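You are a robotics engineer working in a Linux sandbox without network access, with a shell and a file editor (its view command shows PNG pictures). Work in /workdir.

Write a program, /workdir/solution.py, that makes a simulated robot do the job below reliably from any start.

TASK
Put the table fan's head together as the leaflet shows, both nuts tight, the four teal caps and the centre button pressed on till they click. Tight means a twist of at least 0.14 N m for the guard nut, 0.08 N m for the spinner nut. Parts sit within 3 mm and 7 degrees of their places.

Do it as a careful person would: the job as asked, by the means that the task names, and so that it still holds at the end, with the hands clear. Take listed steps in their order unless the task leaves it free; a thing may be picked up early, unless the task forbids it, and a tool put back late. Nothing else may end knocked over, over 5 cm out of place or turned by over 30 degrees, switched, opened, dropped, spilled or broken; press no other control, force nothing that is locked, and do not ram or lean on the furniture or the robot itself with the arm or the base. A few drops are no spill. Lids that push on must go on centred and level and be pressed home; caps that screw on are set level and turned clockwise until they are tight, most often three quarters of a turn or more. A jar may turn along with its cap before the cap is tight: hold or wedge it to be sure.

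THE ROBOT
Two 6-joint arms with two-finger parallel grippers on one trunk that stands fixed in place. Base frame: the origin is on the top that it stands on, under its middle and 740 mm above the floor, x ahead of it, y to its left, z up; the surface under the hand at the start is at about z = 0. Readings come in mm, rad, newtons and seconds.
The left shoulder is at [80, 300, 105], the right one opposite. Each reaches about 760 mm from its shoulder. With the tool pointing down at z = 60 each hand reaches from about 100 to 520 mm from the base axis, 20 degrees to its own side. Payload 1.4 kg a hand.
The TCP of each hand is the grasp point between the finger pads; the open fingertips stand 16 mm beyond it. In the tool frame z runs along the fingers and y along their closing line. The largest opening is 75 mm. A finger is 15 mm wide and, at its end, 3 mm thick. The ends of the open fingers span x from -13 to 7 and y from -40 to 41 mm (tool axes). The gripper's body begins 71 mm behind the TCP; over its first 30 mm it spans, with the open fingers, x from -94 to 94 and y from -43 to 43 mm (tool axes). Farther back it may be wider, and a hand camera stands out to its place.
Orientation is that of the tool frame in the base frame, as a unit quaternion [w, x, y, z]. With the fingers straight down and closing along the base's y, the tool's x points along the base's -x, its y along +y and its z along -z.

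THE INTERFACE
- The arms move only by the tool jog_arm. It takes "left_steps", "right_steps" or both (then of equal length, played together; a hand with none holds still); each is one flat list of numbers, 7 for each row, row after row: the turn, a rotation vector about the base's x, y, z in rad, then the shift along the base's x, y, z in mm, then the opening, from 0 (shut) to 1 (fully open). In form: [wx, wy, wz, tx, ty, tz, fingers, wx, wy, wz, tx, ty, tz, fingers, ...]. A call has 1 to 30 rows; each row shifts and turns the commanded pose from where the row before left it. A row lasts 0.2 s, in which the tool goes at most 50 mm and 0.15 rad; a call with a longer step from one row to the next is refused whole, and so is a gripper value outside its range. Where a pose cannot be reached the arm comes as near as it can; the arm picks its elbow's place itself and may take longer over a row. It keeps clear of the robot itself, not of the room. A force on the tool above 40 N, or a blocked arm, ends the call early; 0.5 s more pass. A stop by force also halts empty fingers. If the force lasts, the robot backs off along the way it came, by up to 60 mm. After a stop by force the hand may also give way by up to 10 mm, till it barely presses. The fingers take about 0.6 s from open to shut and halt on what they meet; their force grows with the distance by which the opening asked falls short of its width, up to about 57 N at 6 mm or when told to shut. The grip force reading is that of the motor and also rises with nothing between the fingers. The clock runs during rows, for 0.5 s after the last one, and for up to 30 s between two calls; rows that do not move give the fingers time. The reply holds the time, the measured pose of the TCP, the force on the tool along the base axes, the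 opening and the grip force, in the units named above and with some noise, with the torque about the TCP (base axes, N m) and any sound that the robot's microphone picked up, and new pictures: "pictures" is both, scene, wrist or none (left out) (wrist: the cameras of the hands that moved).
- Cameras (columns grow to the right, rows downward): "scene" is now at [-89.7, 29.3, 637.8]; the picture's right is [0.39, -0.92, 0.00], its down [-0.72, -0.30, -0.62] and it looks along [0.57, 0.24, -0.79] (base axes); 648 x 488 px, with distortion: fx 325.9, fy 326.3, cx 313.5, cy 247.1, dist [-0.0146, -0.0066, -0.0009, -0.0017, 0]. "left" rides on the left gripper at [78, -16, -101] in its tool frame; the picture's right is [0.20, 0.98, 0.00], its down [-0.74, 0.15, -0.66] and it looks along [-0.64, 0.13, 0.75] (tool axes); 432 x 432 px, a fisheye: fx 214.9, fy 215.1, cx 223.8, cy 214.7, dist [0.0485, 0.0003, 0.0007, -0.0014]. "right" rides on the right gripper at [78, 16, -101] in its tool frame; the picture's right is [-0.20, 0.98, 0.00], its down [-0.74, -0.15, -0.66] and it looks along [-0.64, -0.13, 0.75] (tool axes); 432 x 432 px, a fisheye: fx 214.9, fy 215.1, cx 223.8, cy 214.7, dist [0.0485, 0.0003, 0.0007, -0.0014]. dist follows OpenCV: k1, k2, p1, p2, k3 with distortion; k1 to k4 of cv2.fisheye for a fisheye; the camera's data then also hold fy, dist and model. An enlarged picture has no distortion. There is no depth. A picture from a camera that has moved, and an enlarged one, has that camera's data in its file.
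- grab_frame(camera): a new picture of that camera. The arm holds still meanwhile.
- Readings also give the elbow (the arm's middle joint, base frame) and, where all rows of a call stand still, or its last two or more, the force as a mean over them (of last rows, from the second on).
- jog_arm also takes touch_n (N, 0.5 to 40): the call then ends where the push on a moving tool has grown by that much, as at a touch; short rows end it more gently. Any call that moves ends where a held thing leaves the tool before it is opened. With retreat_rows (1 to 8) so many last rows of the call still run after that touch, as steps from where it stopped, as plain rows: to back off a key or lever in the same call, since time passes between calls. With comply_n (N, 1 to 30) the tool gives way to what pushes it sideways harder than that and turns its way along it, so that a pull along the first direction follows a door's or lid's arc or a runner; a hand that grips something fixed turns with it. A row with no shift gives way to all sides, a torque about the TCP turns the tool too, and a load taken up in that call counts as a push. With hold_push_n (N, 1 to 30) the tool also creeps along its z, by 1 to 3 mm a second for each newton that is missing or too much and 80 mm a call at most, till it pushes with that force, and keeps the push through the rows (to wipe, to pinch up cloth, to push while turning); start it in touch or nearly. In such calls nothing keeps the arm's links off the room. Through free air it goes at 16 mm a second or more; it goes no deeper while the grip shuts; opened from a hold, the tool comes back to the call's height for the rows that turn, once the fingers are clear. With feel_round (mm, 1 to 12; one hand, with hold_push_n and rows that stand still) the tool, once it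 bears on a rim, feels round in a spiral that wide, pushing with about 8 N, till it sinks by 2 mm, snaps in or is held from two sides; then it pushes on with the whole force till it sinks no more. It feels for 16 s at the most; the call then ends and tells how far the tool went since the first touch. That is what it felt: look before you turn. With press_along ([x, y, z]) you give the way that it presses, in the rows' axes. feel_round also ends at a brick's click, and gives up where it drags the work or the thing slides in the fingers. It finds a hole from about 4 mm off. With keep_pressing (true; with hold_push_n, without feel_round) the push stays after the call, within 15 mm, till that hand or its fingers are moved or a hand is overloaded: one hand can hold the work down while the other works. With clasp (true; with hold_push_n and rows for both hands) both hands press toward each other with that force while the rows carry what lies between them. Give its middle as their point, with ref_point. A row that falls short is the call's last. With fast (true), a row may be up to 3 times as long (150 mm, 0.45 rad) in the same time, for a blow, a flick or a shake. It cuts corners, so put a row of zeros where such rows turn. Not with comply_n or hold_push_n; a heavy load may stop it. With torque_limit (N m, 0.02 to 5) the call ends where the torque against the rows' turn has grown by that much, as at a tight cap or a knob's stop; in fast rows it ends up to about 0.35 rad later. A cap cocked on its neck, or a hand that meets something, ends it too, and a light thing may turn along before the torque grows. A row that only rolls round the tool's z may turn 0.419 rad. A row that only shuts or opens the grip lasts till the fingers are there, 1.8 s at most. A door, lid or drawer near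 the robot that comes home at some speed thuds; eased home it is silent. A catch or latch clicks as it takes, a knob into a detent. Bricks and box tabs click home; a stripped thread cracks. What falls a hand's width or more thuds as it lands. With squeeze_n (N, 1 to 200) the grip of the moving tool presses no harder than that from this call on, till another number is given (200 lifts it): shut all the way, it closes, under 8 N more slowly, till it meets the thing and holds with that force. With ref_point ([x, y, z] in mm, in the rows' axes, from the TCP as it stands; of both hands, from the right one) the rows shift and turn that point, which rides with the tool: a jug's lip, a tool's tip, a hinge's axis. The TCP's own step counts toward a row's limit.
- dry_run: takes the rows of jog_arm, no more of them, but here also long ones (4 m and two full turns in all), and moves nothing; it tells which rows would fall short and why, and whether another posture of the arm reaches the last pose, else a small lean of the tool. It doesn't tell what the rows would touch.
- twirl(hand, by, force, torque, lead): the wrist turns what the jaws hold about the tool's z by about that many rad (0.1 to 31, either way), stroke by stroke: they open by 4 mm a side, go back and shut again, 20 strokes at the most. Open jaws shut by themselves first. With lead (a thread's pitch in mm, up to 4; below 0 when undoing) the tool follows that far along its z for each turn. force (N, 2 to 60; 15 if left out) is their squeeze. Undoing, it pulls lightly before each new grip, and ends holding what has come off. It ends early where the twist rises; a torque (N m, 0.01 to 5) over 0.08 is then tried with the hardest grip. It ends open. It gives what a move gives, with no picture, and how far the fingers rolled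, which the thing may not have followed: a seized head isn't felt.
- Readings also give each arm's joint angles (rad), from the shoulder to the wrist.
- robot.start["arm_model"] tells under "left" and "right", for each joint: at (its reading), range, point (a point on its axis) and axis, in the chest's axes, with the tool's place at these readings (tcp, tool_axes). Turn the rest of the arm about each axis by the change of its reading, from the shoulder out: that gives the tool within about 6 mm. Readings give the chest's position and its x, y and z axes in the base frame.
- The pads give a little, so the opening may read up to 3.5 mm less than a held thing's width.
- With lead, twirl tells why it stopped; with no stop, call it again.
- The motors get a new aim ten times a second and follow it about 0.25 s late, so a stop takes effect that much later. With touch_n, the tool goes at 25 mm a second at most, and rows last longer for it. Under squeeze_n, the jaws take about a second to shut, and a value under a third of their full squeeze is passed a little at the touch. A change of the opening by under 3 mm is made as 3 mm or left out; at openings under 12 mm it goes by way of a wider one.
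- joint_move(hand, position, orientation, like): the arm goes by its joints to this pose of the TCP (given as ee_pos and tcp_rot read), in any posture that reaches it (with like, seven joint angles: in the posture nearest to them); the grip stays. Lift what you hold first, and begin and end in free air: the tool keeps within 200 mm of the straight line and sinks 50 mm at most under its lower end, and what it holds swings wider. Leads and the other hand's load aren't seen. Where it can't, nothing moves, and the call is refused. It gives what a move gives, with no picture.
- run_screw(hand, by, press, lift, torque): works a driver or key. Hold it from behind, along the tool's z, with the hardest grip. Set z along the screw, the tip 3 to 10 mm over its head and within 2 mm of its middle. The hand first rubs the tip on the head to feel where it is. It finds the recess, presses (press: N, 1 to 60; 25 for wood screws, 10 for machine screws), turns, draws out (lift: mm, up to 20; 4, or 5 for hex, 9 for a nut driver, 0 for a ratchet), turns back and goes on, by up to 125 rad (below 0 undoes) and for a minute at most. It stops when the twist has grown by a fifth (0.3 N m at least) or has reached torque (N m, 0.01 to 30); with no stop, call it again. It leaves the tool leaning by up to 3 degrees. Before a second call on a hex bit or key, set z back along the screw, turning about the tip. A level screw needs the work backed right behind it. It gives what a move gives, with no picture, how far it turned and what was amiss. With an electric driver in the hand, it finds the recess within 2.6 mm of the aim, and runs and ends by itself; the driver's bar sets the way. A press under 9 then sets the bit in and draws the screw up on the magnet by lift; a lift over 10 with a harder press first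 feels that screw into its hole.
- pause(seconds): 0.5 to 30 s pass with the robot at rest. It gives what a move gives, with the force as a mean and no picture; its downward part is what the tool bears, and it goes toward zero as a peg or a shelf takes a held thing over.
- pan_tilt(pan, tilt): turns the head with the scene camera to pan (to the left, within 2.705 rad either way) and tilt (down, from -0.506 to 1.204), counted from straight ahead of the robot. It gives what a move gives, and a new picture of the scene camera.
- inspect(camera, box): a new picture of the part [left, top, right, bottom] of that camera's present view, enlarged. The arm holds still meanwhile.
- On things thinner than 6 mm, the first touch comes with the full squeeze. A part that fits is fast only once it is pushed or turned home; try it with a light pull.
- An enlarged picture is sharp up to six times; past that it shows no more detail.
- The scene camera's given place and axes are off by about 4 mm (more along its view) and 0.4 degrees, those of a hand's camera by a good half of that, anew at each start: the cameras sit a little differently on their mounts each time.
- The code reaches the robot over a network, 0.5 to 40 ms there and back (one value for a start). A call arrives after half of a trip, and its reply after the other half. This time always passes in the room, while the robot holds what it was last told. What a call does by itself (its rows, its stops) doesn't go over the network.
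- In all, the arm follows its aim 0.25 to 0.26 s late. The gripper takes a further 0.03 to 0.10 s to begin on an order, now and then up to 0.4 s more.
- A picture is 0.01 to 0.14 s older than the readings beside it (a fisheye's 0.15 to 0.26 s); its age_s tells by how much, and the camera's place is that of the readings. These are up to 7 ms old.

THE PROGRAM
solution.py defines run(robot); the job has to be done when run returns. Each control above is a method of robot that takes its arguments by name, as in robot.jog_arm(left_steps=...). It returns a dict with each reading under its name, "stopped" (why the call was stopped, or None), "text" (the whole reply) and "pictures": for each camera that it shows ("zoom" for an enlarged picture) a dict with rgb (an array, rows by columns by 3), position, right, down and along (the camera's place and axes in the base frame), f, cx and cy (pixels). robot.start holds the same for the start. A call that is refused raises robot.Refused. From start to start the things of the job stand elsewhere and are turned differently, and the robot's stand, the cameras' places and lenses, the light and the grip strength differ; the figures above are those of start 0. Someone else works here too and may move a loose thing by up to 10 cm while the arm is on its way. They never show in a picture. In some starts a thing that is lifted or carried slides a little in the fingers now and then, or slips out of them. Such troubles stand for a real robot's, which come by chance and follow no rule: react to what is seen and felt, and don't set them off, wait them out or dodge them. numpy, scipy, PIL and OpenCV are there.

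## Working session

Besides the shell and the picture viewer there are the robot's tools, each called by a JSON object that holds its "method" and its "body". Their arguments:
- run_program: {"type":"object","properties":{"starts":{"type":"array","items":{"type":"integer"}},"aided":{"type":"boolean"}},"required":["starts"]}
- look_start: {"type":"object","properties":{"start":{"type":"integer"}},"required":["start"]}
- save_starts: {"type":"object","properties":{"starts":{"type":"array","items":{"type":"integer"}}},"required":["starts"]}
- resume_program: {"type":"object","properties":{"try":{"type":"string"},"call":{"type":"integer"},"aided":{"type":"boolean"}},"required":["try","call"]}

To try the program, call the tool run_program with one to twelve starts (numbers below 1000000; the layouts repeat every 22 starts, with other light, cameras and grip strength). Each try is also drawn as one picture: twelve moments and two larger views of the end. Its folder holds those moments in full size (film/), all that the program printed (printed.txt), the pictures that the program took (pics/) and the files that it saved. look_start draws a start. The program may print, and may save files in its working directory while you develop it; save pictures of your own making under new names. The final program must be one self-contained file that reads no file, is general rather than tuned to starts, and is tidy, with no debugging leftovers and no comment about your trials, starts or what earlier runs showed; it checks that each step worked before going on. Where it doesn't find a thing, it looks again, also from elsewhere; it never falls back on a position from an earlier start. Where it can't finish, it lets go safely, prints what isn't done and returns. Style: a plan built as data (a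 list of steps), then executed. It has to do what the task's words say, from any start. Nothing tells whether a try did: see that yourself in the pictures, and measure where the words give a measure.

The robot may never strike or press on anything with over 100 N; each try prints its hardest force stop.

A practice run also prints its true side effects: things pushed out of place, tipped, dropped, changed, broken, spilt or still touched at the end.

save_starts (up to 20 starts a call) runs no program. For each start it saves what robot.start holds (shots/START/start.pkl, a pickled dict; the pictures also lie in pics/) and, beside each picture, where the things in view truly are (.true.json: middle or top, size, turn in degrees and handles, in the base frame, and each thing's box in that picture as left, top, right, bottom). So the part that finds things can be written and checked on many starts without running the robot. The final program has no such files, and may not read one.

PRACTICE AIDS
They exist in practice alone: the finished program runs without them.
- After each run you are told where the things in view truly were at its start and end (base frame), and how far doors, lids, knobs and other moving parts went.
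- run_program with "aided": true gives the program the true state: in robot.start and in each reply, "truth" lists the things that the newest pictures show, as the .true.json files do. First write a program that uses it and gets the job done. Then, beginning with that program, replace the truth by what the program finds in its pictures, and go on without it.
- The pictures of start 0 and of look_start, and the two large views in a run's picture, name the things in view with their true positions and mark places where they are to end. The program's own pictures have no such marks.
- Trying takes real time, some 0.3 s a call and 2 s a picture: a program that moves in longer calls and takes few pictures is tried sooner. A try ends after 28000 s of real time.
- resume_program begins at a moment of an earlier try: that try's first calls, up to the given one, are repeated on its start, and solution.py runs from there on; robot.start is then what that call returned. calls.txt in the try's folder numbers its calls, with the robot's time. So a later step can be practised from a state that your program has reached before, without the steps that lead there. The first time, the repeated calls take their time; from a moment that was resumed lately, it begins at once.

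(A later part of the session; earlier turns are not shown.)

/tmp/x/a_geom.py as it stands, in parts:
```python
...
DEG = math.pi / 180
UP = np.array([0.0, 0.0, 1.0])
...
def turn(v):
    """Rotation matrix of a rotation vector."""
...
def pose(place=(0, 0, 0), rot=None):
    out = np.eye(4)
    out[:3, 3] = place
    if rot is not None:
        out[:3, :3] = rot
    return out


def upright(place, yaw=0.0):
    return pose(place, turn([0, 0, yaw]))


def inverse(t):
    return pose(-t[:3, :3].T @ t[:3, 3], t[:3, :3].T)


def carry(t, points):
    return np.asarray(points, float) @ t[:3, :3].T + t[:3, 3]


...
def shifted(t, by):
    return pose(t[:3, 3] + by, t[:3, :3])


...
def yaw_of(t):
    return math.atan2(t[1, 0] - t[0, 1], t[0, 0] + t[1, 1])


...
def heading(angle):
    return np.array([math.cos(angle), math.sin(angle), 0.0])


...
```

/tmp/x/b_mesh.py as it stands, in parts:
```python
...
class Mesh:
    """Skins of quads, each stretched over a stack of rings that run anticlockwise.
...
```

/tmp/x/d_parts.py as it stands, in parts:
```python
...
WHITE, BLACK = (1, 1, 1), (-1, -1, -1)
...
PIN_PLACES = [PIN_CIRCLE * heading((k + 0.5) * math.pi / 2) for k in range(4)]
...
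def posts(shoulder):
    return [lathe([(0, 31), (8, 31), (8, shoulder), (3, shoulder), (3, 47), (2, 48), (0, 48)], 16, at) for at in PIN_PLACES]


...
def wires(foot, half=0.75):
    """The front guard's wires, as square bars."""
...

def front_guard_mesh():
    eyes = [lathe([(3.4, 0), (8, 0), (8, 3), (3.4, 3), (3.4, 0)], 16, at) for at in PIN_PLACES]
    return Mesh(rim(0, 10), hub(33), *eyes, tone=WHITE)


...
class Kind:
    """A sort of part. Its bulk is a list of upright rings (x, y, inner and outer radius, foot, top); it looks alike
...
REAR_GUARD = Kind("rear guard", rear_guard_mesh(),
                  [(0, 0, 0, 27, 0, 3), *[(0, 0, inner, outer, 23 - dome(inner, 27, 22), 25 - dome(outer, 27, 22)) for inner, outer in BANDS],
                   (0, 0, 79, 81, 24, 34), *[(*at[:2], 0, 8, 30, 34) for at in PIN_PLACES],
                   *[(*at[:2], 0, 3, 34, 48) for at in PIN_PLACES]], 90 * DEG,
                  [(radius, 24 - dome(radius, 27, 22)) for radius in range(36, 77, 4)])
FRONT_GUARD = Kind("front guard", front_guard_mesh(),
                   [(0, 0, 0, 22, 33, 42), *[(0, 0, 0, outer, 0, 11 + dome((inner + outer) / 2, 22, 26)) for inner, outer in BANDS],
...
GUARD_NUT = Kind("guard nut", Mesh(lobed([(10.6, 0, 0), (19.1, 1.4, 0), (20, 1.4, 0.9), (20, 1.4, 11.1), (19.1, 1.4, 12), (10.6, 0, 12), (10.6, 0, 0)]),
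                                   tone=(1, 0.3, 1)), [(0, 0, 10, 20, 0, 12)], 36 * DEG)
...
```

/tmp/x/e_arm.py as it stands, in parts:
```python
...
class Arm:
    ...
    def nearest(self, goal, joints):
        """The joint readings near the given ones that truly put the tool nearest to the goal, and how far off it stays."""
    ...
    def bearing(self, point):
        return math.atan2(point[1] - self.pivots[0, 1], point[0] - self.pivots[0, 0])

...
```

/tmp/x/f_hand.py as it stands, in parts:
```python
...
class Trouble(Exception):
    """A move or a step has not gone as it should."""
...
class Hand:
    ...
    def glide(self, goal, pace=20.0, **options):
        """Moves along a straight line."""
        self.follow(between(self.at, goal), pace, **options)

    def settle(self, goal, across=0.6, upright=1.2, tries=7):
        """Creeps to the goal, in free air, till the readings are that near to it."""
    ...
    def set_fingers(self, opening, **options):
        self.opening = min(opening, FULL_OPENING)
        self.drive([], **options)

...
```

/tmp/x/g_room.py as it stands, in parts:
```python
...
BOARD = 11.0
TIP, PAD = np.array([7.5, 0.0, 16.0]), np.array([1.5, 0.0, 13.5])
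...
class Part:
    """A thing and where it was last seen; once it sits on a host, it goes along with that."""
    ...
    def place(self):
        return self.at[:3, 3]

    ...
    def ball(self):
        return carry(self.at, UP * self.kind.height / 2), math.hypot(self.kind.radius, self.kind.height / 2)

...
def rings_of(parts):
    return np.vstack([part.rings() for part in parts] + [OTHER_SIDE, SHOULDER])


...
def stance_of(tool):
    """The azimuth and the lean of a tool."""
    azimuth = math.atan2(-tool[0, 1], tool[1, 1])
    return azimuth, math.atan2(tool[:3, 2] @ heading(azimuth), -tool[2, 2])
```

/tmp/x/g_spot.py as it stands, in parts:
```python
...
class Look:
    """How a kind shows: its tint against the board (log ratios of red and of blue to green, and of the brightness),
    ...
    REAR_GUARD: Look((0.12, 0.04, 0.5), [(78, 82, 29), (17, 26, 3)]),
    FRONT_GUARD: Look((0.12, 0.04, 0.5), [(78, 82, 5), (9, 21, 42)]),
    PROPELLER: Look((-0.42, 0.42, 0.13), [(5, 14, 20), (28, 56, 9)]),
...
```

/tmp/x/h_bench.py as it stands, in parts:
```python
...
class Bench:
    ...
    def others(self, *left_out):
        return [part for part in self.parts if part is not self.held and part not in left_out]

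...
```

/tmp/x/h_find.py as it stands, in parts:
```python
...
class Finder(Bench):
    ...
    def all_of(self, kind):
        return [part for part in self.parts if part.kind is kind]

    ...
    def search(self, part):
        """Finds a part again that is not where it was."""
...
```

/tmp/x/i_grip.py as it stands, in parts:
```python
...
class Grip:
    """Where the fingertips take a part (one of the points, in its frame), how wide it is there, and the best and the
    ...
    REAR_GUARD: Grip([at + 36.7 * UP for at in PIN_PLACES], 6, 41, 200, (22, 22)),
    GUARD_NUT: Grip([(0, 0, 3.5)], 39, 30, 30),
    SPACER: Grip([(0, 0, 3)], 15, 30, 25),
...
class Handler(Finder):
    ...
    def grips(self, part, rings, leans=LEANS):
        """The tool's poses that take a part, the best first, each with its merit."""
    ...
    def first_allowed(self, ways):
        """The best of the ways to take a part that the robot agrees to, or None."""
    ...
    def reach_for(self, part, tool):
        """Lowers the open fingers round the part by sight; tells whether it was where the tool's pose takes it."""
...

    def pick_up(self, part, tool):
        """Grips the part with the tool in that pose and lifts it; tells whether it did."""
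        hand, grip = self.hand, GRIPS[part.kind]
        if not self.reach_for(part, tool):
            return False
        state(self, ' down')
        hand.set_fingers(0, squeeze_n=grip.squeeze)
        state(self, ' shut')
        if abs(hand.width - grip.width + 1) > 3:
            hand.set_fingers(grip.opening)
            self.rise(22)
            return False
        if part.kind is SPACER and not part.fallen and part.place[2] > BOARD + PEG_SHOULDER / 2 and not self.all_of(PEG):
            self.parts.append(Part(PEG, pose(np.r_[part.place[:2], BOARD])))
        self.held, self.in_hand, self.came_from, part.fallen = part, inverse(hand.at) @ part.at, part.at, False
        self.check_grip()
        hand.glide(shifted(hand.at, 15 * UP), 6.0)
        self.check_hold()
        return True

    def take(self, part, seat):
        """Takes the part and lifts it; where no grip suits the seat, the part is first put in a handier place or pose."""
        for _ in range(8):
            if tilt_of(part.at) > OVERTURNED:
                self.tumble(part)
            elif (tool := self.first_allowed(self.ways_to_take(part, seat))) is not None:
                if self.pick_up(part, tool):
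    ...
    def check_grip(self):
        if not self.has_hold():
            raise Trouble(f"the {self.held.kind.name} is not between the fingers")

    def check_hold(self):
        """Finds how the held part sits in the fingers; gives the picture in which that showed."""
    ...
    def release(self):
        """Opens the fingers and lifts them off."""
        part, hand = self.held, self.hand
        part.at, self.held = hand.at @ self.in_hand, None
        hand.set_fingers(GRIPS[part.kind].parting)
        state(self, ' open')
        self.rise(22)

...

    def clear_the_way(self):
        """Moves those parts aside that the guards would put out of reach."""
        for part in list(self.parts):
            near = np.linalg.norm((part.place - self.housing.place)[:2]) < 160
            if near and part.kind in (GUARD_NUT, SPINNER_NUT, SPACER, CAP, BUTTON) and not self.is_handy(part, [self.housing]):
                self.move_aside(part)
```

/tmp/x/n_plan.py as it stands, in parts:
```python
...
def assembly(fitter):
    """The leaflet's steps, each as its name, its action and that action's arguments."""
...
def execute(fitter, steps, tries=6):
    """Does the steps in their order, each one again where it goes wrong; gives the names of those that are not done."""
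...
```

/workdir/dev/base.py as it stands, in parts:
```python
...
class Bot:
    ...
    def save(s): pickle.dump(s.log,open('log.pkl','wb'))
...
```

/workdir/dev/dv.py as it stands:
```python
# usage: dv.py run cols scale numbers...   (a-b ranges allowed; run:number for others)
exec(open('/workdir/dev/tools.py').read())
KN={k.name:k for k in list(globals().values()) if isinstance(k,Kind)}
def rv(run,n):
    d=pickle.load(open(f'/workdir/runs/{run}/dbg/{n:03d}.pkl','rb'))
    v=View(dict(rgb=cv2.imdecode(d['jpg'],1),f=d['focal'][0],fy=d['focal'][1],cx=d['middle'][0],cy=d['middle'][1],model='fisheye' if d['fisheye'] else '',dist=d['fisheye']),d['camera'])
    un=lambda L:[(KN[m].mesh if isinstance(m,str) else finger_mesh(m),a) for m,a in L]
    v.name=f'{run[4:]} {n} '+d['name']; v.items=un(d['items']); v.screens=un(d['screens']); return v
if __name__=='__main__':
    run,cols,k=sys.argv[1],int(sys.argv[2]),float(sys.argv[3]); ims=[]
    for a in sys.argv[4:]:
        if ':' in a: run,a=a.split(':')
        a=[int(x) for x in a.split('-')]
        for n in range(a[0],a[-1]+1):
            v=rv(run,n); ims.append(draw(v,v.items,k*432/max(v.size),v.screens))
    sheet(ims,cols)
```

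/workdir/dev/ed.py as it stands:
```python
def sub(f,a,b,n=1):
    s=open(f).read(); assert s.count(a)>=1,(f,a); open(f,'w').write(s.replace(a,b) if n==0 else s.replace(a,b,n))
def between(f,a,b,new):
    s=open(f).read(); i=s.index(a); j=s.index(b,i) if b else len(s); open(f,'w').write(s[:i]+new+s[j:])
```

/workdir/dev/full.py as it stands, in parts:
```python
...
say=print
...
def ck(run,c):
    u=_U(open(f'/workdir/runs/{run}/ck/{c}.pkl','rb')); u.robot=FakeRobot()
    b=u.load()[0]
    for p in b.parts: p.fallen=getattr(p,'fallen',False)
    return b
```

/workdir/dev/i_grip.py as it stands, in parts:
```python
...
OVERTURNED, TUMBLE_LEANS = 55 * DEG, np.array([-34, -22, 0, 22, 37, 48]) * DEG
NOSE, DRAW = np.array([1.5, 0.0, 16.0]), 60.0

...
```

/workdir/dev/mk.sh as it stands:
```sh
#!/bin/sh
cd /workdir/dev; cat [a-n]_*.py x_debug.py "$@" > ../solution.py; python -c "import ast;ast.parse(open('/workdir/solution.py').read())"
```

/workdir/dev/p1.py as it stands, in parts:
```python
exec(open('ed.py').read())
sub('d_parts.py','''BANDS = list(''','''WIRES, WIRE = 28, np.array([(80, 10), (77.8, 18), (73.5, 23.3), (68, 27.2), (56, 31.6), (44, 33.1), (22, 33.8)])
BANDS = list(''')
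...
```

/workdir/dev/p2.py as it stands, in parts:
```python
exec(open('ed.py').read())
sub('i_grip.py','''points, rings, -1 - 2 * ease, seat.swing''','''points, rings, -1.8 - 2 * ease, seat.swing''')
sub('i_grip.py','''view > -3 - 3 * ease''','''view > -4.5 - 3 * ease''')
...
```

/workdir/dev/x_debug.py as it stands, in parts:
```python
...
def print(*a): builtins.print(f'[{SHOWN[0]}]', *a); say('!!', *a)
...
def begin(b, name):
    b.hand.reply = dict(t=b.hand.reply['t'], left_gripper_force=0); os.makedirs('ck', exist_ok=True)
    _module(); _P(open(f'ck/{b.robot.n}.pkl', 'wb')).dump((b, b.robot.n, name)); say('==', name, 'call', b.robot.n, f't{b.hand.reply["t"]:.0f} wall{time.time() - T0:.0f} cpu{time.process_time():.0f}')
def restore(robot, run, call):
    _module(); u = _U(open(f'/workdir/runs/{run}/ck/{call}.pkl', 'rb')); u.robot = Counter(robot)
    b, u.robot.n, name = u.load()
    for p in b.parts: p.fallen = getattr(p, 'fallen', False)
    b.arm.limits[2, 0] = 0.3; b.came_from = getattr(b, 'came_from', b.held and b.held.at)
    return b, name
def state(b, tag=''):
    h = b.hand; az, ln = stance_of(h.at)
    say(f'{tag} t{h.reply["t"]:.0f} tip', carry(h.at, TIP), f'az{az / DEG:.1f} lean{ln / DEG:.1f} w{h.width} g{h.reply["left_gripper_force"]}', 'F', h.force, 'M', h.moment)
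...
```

View /workdir/pics/m.png

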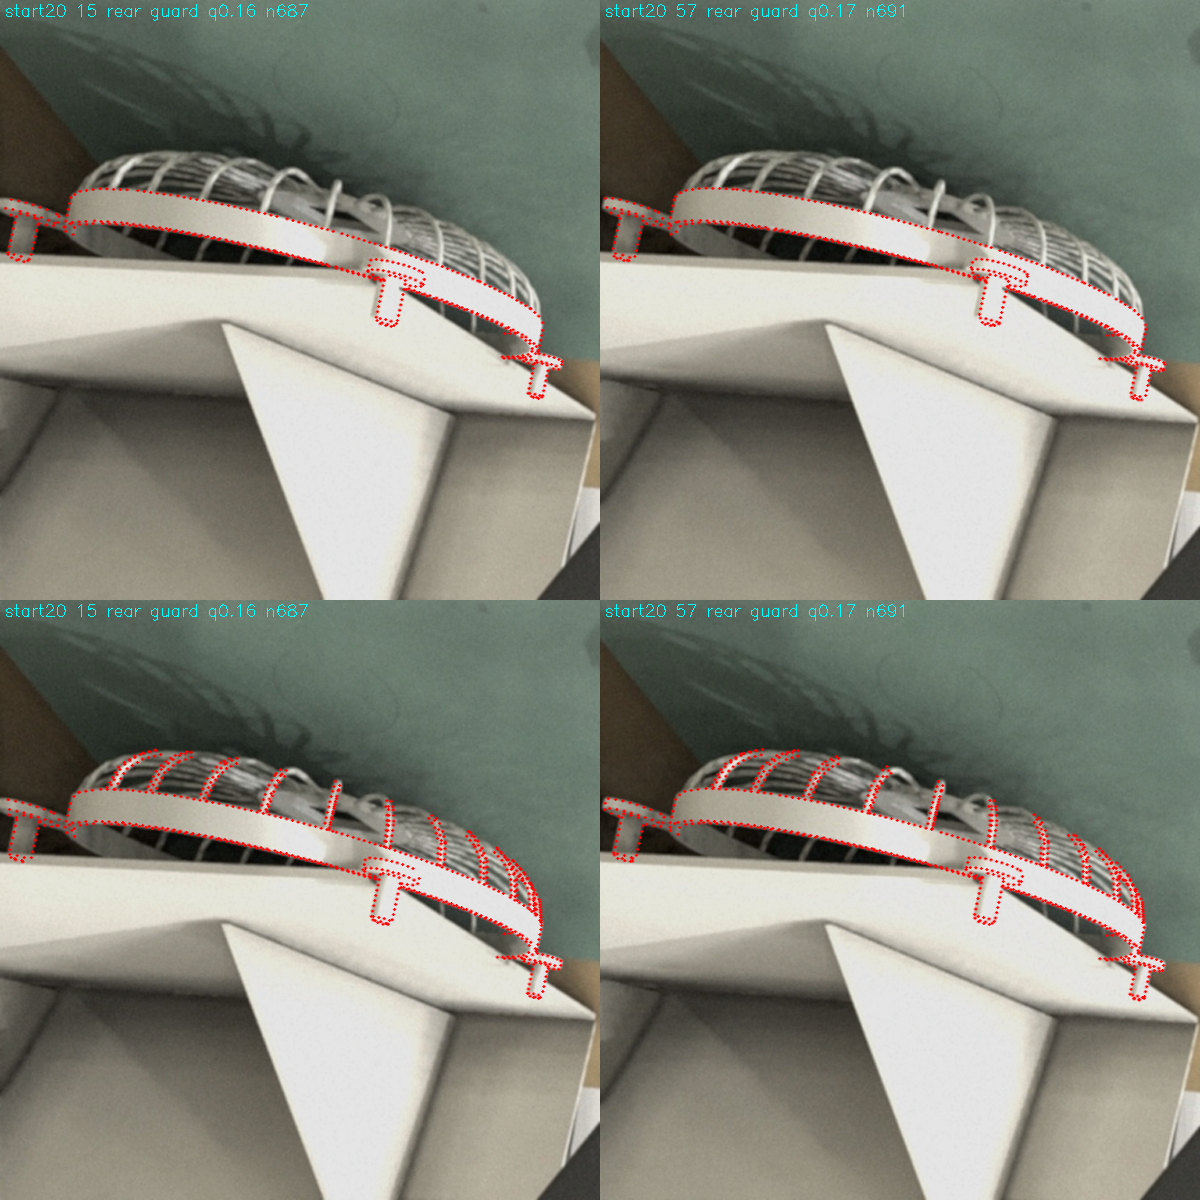

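```bash
cd /workdir/dev; cat > /tmp/e.py <<'EOF'
exec(open('ed.py').read())
sub('d_parts.py','''def front_guard_mesh():''','''def near_side_mesh():
    """That half of the rear guard, round its first pin, which shows from the side."""
    band = [[radius * heading(angle * DEG) + z * UP for radius, z in ((79, 24), (79, 34), (81, 34), (81, 24))]
            for angle in np.linspace(-56.25, 146.25, 19)]
    bars = [[ring * [1, 1, -1] + 34 * UP for ring in bar[3::-1]] for bar in wires(0)]
    return Mesh(band, *posts(34)[:2], posts(34)[3], *bars[-2:], *bars[:9], tone=WHITE)


def front_guard_mesh():''')
sub('d_parts.py','''FRONT_GUARD = Kind(''','''COVERED_GUARD = Kind("covered guard", near_side_mesh(), REAR_GUARD.bulk)
FRONT_GUARD = Kind(''')
sub('g_spot.py','''    FRONT_GUARD: Look(''','''    COVERED_GUARD: Look((0.12, 0.04, 0.5), [(78, 82, 29), (17, 26, 3)], 0.45),
    FRONT_GUARD: Look(''')
sub('i_grip.py','''    GUARD_NUT: Grip(''','''    COVERED_GUARD: Grip([PIN_PLACES[0] + 38 * UP], 6, 41, 200, (18, 22)),
    GUARD_NUT: Grip(''')
EOF
python /tmp/e.py; cat > y2.py <<'EOF'

def run(robot):
    b, step = restore(robot, '055_start20', 113); h = b.hand
    try:
        R = turn(np.cross(UP, heading(-16.4*DEG))*18.2*DEG) @ turn([0, 0, 100.8*DEG])
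        part = Part(COVERED_GUARD, pose([764.1, 86.1, 24.2], R)); b.parts.append(part)
        tool = b.first_allowed(b.grips(part, rings_of(b.others(part))))
        say('reach', b.reach_for(part, tool)); state(b, 'down')
        h.set_fingers(0, squeeze_n=200); state(b, 'shut')
        b.held, b.in_hand, b.came_from = part, inverse(h.at) @ part.at, part.at
        b.check_hold()
        begin(b, 'pull')
        first, out = h.at, -heading(-25*DEG)
        for k in range(1, 9):
            h.glide(shifted(first, 20 * k * out), 5.0); state(b, f'pull {k}')
            b.check_hold()
            if k % 2 == 0: b.robot.inspect(camera='scene', box=[250, 40, 480, 230])
    except Exception: print(traceback.format_exc()[-700:])
EOF
sh mk.sh y2.py; cat > /tmp/t.py <<'EOF'
exec(open('/workdir/dev/full.py').read())
b=ck('055_start20',113)
R = turn(np.cross(UP, heading(-16.4*DEG))*18.2*DEG) @ turn([0, 0, 100.8*DEG])
part = Part(COVERED_GUARD, pose([764.1, 86.1, 24.2], R)); b.parts.append(part)
for m,t in b.grips(part, rings_of(b.others(part))): print(m,np.array(stance_of(t))/DEG,carry(t,TIP),b.arm.nearest(t,b.arm.home)[0])
EOF
python /tmp/t.py
```

```text
7.9008993310667694 [-16.4  56.3] [704.38 132.67  87.36] [ 0.24  0.91  0.87  0.36  1.51 -0.02]
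7.760457765403348 [-16.4  55. ] [704.38 132.67  87.36] [ 0.24  0.94  0.8   0.42  1.51 -0.02]
7.540875795203018 [-16.4  57.5] [704.38 132.67  87.36] [ 0.24  0.89  0.93  0.3   1.51 -0.02]
7.090846782338199 [-16.4  59. ] [704.38 132.67  87.36] [ 0.24  0.86  0.99  0.23  1.51 -0.02]
6.490808836913935 [-16.4  61. ] [704.38 132.67  87.36] [ 0.24  0.84  1.07  0.15  1.5  -0.02]
0.8091106821382112 [-16.4  52. ] [704.38 132.67  87.36] [ 0.24  1.03  0.59  0.59  1.51 -0.02]
```

```bash
cd /workdir/dev; sed -i 's/COVERED_GUARD: Grip(\[PIN_PLACES\[0\] + 38 \* UP\]/COVERED_GUARD: Grip([PIN_PLACES[0] * 0.95 + 39 * UP]/' i_grip.py; sh mk.sh y2.py; python /tmp/t.py
```

```text
7.663293166124658 [-16.4  56.3] [708.23 130.09  86.96] [ 0.25  0.94  0.82  0.38  1.51 -0.02]
7.544361868992301 [-16.4  57.5] [708.23 130.09  86.96] [ 0.25  0.91  0.88  0.32  1.51 -0.02]
7.0943350932540294 [-16.4  59. ] [708.23 130.09  86.96] [ 0.25  0.89  0.95  0.25  1.51 -0.02]
6.49430007404192 [-16.4  61. ] [708.23 130.09  86.96] [ 0.25  0.86  1.03  0.17  1.51 -0.02]
6.16247196761749 [-16.4  55. ] [708.23 130.09  86.96] [ 0.25  0.97  0.74  0.44  1.51 -0.02]
-8.782760127808146 [-16.4  52. ] [708.23 130.09  86.96] [ 0.25  1.08  0.49  0.64  1.51 -0.02]
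```

{"method": "resume_program", "body": {"try": "055_start20", "call": 113}}

```text
start 20: the program ran to its end; ended at 110 s after 35 calls; force stops 0; side effects: fan rear guard is still touched; picture: runs/062_start20/film.png
truly, at the start (base frame, mm): rear guard middle [774.0, 79.0, 49.0], turned -168.0 degrees; shaft spacer middle [535.0, 261.0, 24.0], turned -180.0 degrees; fan propeller middle [711.0, 265.0, 21.0], turned 89.0 degrees; front guard middle [260.0, 83.0, 32.0], turned -180.0 degrees; guard nut middle [474.0, 187.0, 17.0], turned 97.0 degrees; spinner nut middle [387.0, 204.0, 20.0], turned 100.0 degrees; guard cap middle [382.0, 100.0, 18.0], turned -29.0 degrees; guard cap middle [346.0, 220.0, 18.0], turned -22.0 degrees; guard cap middle [420.0, 159.0, 18.0], turned -22.0 degrees; guard cap middle [412.0, 245.0, 18.0], turned 118.0 degrees; centre button middle [248.0, 299.0, 18.0], turned -80.0 degrees; fan job board middle [511.0, 147.0, 21.0], turned -180.0 degrees; fan housing middle [511.0, 102.0, 69.0], turned 180.0 degrees
truly, at the end (base frame, mm): rear guard middle [634.0, 141.0, 48.0], turned -169.0 degrees; shaft spacer middle [535.0, 261.0, 24.0], turned -180.0 degrees; fan propeller middle [711.0, 265.0, 21.0], turned 89.0 degrees; front guard middle [260.0, 83.0, 32.0], turned -180.0 degrees; guard nut middle [474.0, 187.0, 17.0], turned 97.0 degrees; spinner nut middle [387.0, 204.0, 20.0], turned 100.0 degrees; guard cap middle [382.0, 100.0, 18.0], turned -29.0 degrees; guard cap middle [346.0, 220.0, 18.0], turned -22.0 degrees; guard cap middle [420.0, 159.0, 18.0], turned -22.0 degrees; guard cap middle [412.0, 245.0, 18.0], turned 118.0 degrees; centre button middle [248.0, 299.0, 18.0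], turned -80.0 degrees; fan job board middle [511.0, 147.0, 21.0], turned -180.0 degrees; fan housing middle [511.0, 102.0, 69.0], turned 180.0 degrees; fan head leaflet middle [868.0, -63.0, 44.0], turned -85.0 degrees
```

```bash
cd /workdir; cat runs/062_start20/log.txt | grep -v "\['stops so far" | cut -c1-200; ls runs/062_start20/pics | tail -40
```

```text
[0] way merit 7.7 [-16.40 56.30] elbow 0.82 [708.23 130.09 86.96]
[1]  lying covered guard 0.72 283 [763.33 87.19 22.63] [-0.77 1.09 -1.57 -0.08 0.59 -0.11]
[2]  lying covered guard 0.74 496 [765.13 87.65 22.77] [1.80 0.46 0.14 0.31 -0.56 0.20]
[2] reach True
[2] down t95 tip [709.27 131.19 86.65] az-16.4 lean56.3 w23.9 g0.1 F [-1.00 0.30 -0.50] M [0.00 -0.01 0.01]
[2] shut t96 tip [710.03 131.55 87.29] az-16.5 lean56.5 w4.6 g53.4 F [0.74 -0.14 0.40] M [0.00 -0.04 -0.02]
[3]  held 0.75 [-0.32 -0.30 -0.00 0.03 -0.15 0.42] 4.6
[3] == pull call 128 t96 wall56 cpu1
[3] pull 1 t97 tip [696.30 137.54 86.07] az-16.5 lean57.3 w4.6 g53.1 F [2.20 -1.50 -0.80] M [0.01 -0.04 -0.01]
[4]  held 0.72 [0.09 0.03 0.07 -0.01 -0.12 0.00] 4.6
[4] pull 2 t99 tip [679.38 144.89 86.23] az-16.8 lean57.3 w4.6 g52.7 F [0.90 -0.50 -0.10] M [-0.01 -0.06 0.01]
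[5]  held 0.72 [0.20 -0.05 0.32 -0.08 -0.23 0.02] 4.6
[5] pull 3 t101 tip [660.20 152.65 86.66] az-17.1 lean57.4 w4.6 g53.1 F [2.40 0.70 1.30] M [0.01 -0.07 0.01]
[6]  held 0.69 [-0.08 0.07 -0.00 0.08 -0.04 -0.05] 4.6
[6] pull 4 t103 tip [642.52 160.96 87.50] az-17.1 lean57.3 w4.6 g52.3 F [3.30 -1.90 0.00] M [0.01 -0.07 0.01]
[7]  held 0.68 [0.07 -0.07 0.06 0.02 -0.09 -0.06] 4.6
[7] pull 5 t105 tip [623.58 169.47 87.19] az-17.0 lean57.6 w4.6 g53.1 F [1.10 0.20 -1.30] M [-0.05 -0.06 0.01]
[8]  held 0.71 [0.02 -0.08 -0.08 0.01 0.11 -0.07] 4.6
[8] pull 6 t107 tip [606.71 178.68 87.50] az-17.0 lean57.5 w4.6 g53.1 F [0.90 -0.50 -0.30] M [-0.05 -0.11 -0.02]
[9]  held 0.66 [-0.15 -0.16 0.01 -0.10 -0.00 -0.08] 4.6
[9] pull 7 t108 tip [587.53 187.11 87.86] az-17.0 lean57.5 w4.6 g52.9 F [0.90 -0.40 -0.40] M [0.04 -0.05 -0.02]
[10]  held 0.69 [-0.13 -0.06 0.11 -0.06 -0.04 -0.09] 4.6
[10] pull 8 t110 tip [569.46 195.34 87.84] az-16.8 lean57.5 w4.6 g52.6 F [2.30 -1.40 -1.10] M [0.00 -0.05 -0.01]
[11]  held 0.65 [1.47 0.05 -0.10 -0.04 -0.11 0.45] 4.6
126_left.json
126_left.png
133_zoom.json
133_zoom.png
137_zoom.json
137_zoom.png
144_zoom.json
144_zoom.png
147_zoom.json
147_zoom.png
149_zoom.json
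149_zoom.png
150_zoom.json
150_zoom.png
152_zoom.json
152_zoom.png
155_zoom.json
155_zoom.png
156_zoom.json
156_zoom.png
158_zoom.json
158_zoom.png
160_zoom.json
160_zoom.png
161_zoom.json
161_zoom.png
164_zoom.json
164_zoom.png
166_zoom.json
166_zoom.png
167_zoom.json
167_zoom.png
```

```bash
cd /workdir; python dev/dv.py 062_start20 4 0.85 1-3 11; python -c "
from PIL import Image
m=Image.open('pics/m.png'); W=Image.new('RGB',(1500,m.height+620)); W.paste(m,(0,0))
import glob,json
fs=[f for f in sorted(glob.glob('runs/062_start20/pics/1[4-9]*_zoom.png')) if json.load(open(f[:-3]+'json'))['position'][2]>500]
print(fs)
for k,f in enumerate(fs): W.paste(Image.open(f).convert('RGB').resize((375,310)),(375*k,m.height))
fs=sorted(glob.glob('runs/062_start20/film/*'))
W.paste(Image.open(fs[-1]).convert('RGB').resize((496,310)),(0,m.height+310))
W.save('pics/m.png')"
```

```text
['runs/062_start20/pics/150_zoom.png', 'runs/062_start20/pics/156_zoom.png', 'runs/062_start20/pics/161_zoom.png', 'runs/062_start20/pics/167_zoom.png']
```

View /workdir/pics/m.png

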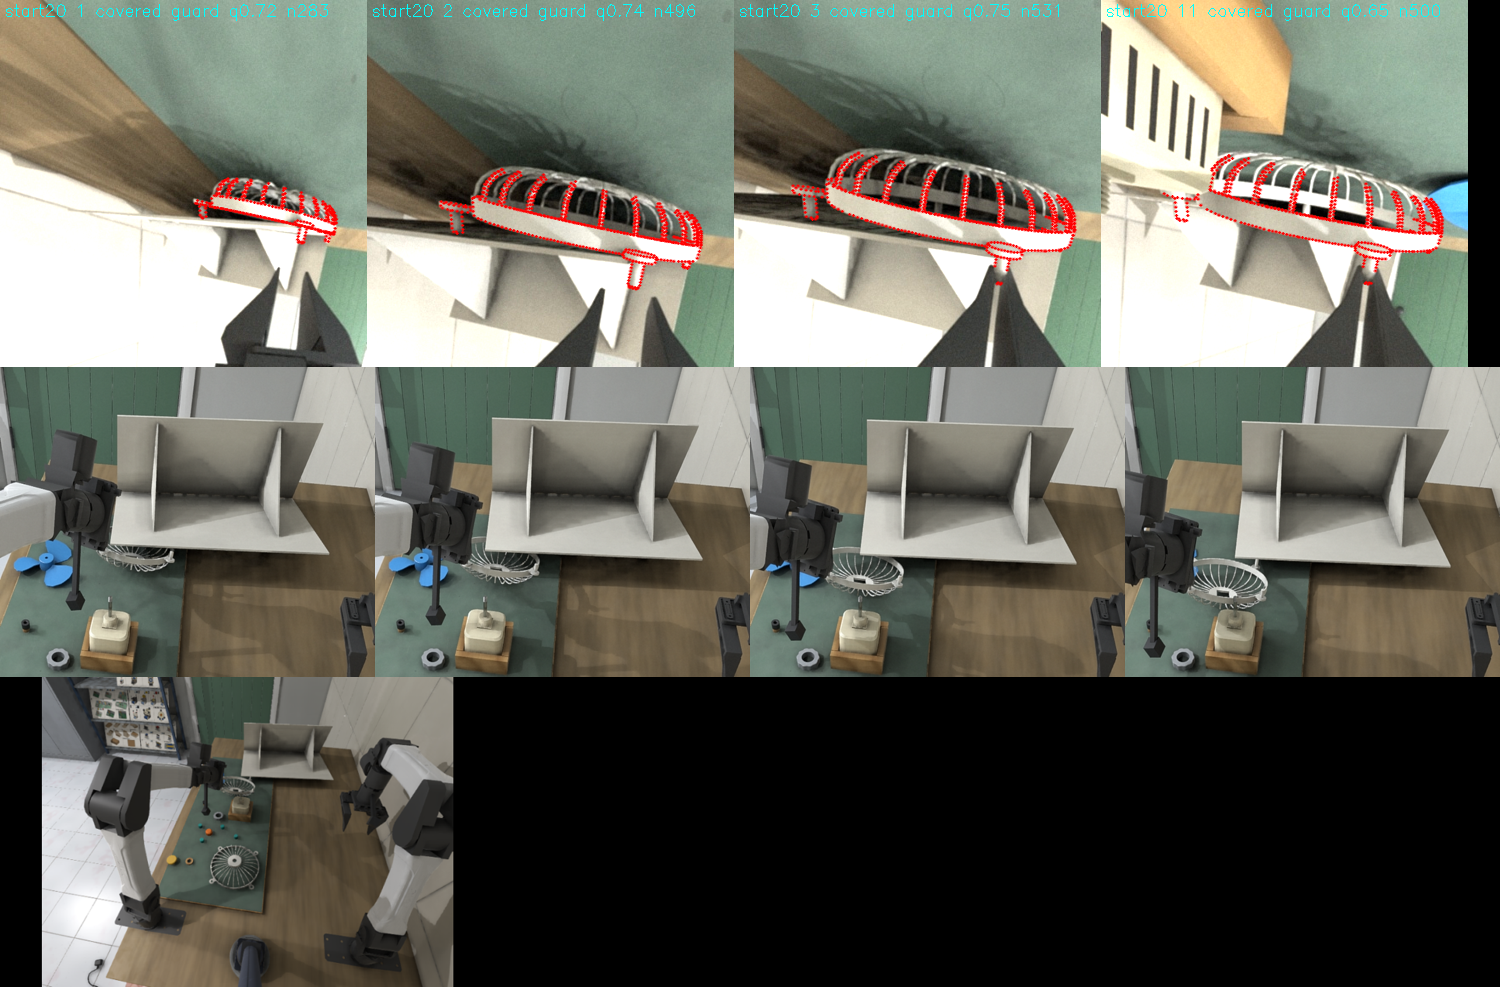

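```bash
cd /workdir/dev; cat > /tmp/e.py <<'EOF'
exec(open('ed.py').read())
sub('i_grip.py','''    def pick_up(self, part, tool):
        """Grips the part with the tool in that pose and lifts it; tells whether it did."""
''','''    def close_on(self, part, tool):
        """Grips the part with the tool in that pose; tells whether it did."""
''')
sub('i_grip.py','''        self.check_grip()
        hand.glide(shifted(hand.at, 15 * UP), 6.0)
        self.check_hold()
        return True
''','''        self.check_grip()
        return True

    def pick_up(self, part, tool):
        """Grips the part with the tool in that pose and lifts it; tells whether it did."""
        if not self.close_on(part, tool):
            return False
        self.hand.glide(shifted(self.hand.at, 15 * UP), 6.0)
        self.check_hold()
        return True
''')
sub('i_grip.py','''    def clear_the_way(self):
        """Moves those parts aside that the guards would put out of reach."""
''','''    def uncover(self, guard):
        """Draws the rear guard by a pin from under whatever lies on it, toward the arm, and lets it settle."""
        hand = self.hand
        if self.held is not guard:
            tool = self.first_allowed(self.grips(guard, rings_of(self.others(guard))))
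            if tool is None or not self.close_on(guard, tool):
                raise Trouble("no hold on the covered guard")
        start, middle = self.came_from @ inverse(self.in_hand), carry(self.came_from, UP * guard.kind.height / 2)
        pulls = [-GUARD_PULL * heading(self.arm.bearing(middle) + swing * DEG) for swing in range(-30, 31, 2)]
        pull = max(pulls, key=lambda by: min(math.dist((middle + by)[:2], other.place[:2]) - other.kind.radius for other in self.others()))
        say('pull', pull)
        hand.glide(shifted(start, pull), 5.0)
        self.check_hold()
        self.release()
        guard.kind, guard.fallen, guard.at = REAR_GUARD, True, upright(np.r_[guard.ball[0][:2], BOARD], yaw_of(guard.at))
        self.search(guard)

    def clear_the_way(self):
        """Frees the rear guard if it is covered, and moves those parts aside that the guards would put out of reach."""
        for guard in self.all_of(COVERED_GUARD):
            self.uncover(guard)
''')
sub('i_grip.py','''NOSE, DRAW = np.array([1.5, 0.0, 16.0]), 60.0''','''NOSE, DRAW, GUARD_PULL = np.array([1.5, 0.0, 16.0]), 60.0, 155.0''')
EOF
python /tmp/e.py; cat > y2.py <<'EOF'

def run(robot):
    b, step = restore(robot, '062_start20', 128); h = b.hand
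    try:
        b.clear_the_way()
        b.robot.inspect(camera='scene', box=[250, 40, 480, 230])
        steps = assembly(b)
        print(execute(b, steps[:1]))
        b.robot.inspect(camera='scene', box=[250, 40, 480, 230])
    except Exception: print(traceback.format_exc()[-700:])
EOF
sh mk.sh y2.py
```

```text
(no output)
```

{"method": "resume_program", "body": {"try": "062_start20", "call": 128}}

```text
start 20: the program ran to its end; ended at 320 s after 228 calls; force stops 0; side effects: none; picture: runs/063_start20/film.png
truly, at the start (base frame, mm): rear guard middle [774.0, 79.0, 49.0], turned -168.0 degrees; shaft spacer middle [535.0, 261.0, 24.0], turned -180.0 degrees; fan propeller middle [711.0, 265.0, 21.0], turned 89.0 degrees; front guard middle [260.0, 83.0, 32.0], turned -180.0 degrees; guard nut middle [474.0, 187.0, 17.0], turned 97.0 degrees; spinner nut middle [387.0, 204.0, 20.0], turned 100.0 degrees; guard cap middle [382.0, 100.0, 18.0], turned -29.0 degrees; guard cap middle [346.0, 220.0, 18.0], turned -22.0 degrees; guard cap middle [420.0, 159.0, 18.0], turned -22.0 degrees; guard cap middle [412.0, 245.0, 18.0], turned 118.0 degrees; centre button middle [248.0, 299.0, 18.0], turned -80.0 degrees; fan job board middle [511.0, 147.0, 21.0], turned -180.0 degrees; fan housing middle [511.0, 102.0, 69.0], turned 180.0 degrees
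truly, at the end (base frame, mm): rear guard middle [511.0, 101.0, 97.0], turned 178.0 degrees; shaft spacer middle [535.0, 261.0, 24.0], turned -180.0 degrees; fan propeller middle [711.0, 265.0, 21.0], turned 89.0 degrees; front guard middle [260.0, 83.0, 32.0], turned -180.0 degrees; guard nut middle [473.0, 265.0, 17.0], turned 137.0 degrees; spinner nut middle [387.0, 204.0, 20.0], turned 100.0 degrees; guard cap middle [382.0, 100.0, 18.0], turned -29.0 degrees; guard cap middle [346.0, 220.0, 18.0], turned -22.0 degrees; guard cap middle [373.0, 159.0, 18.0], turned -24.0 degrees; guard cap middle [412.0, 245.0, 18.0], turned 118.0 degrees; centre button middle [248.0, 299.0, 18.0], turned -80.0 degrees; fan housing middle [511.0, 101.0, 69.0], turned -180.0 degrees; fan job board middle [511.0, 147.0, 21.0], turned -180.0 degrees
[84] []
```

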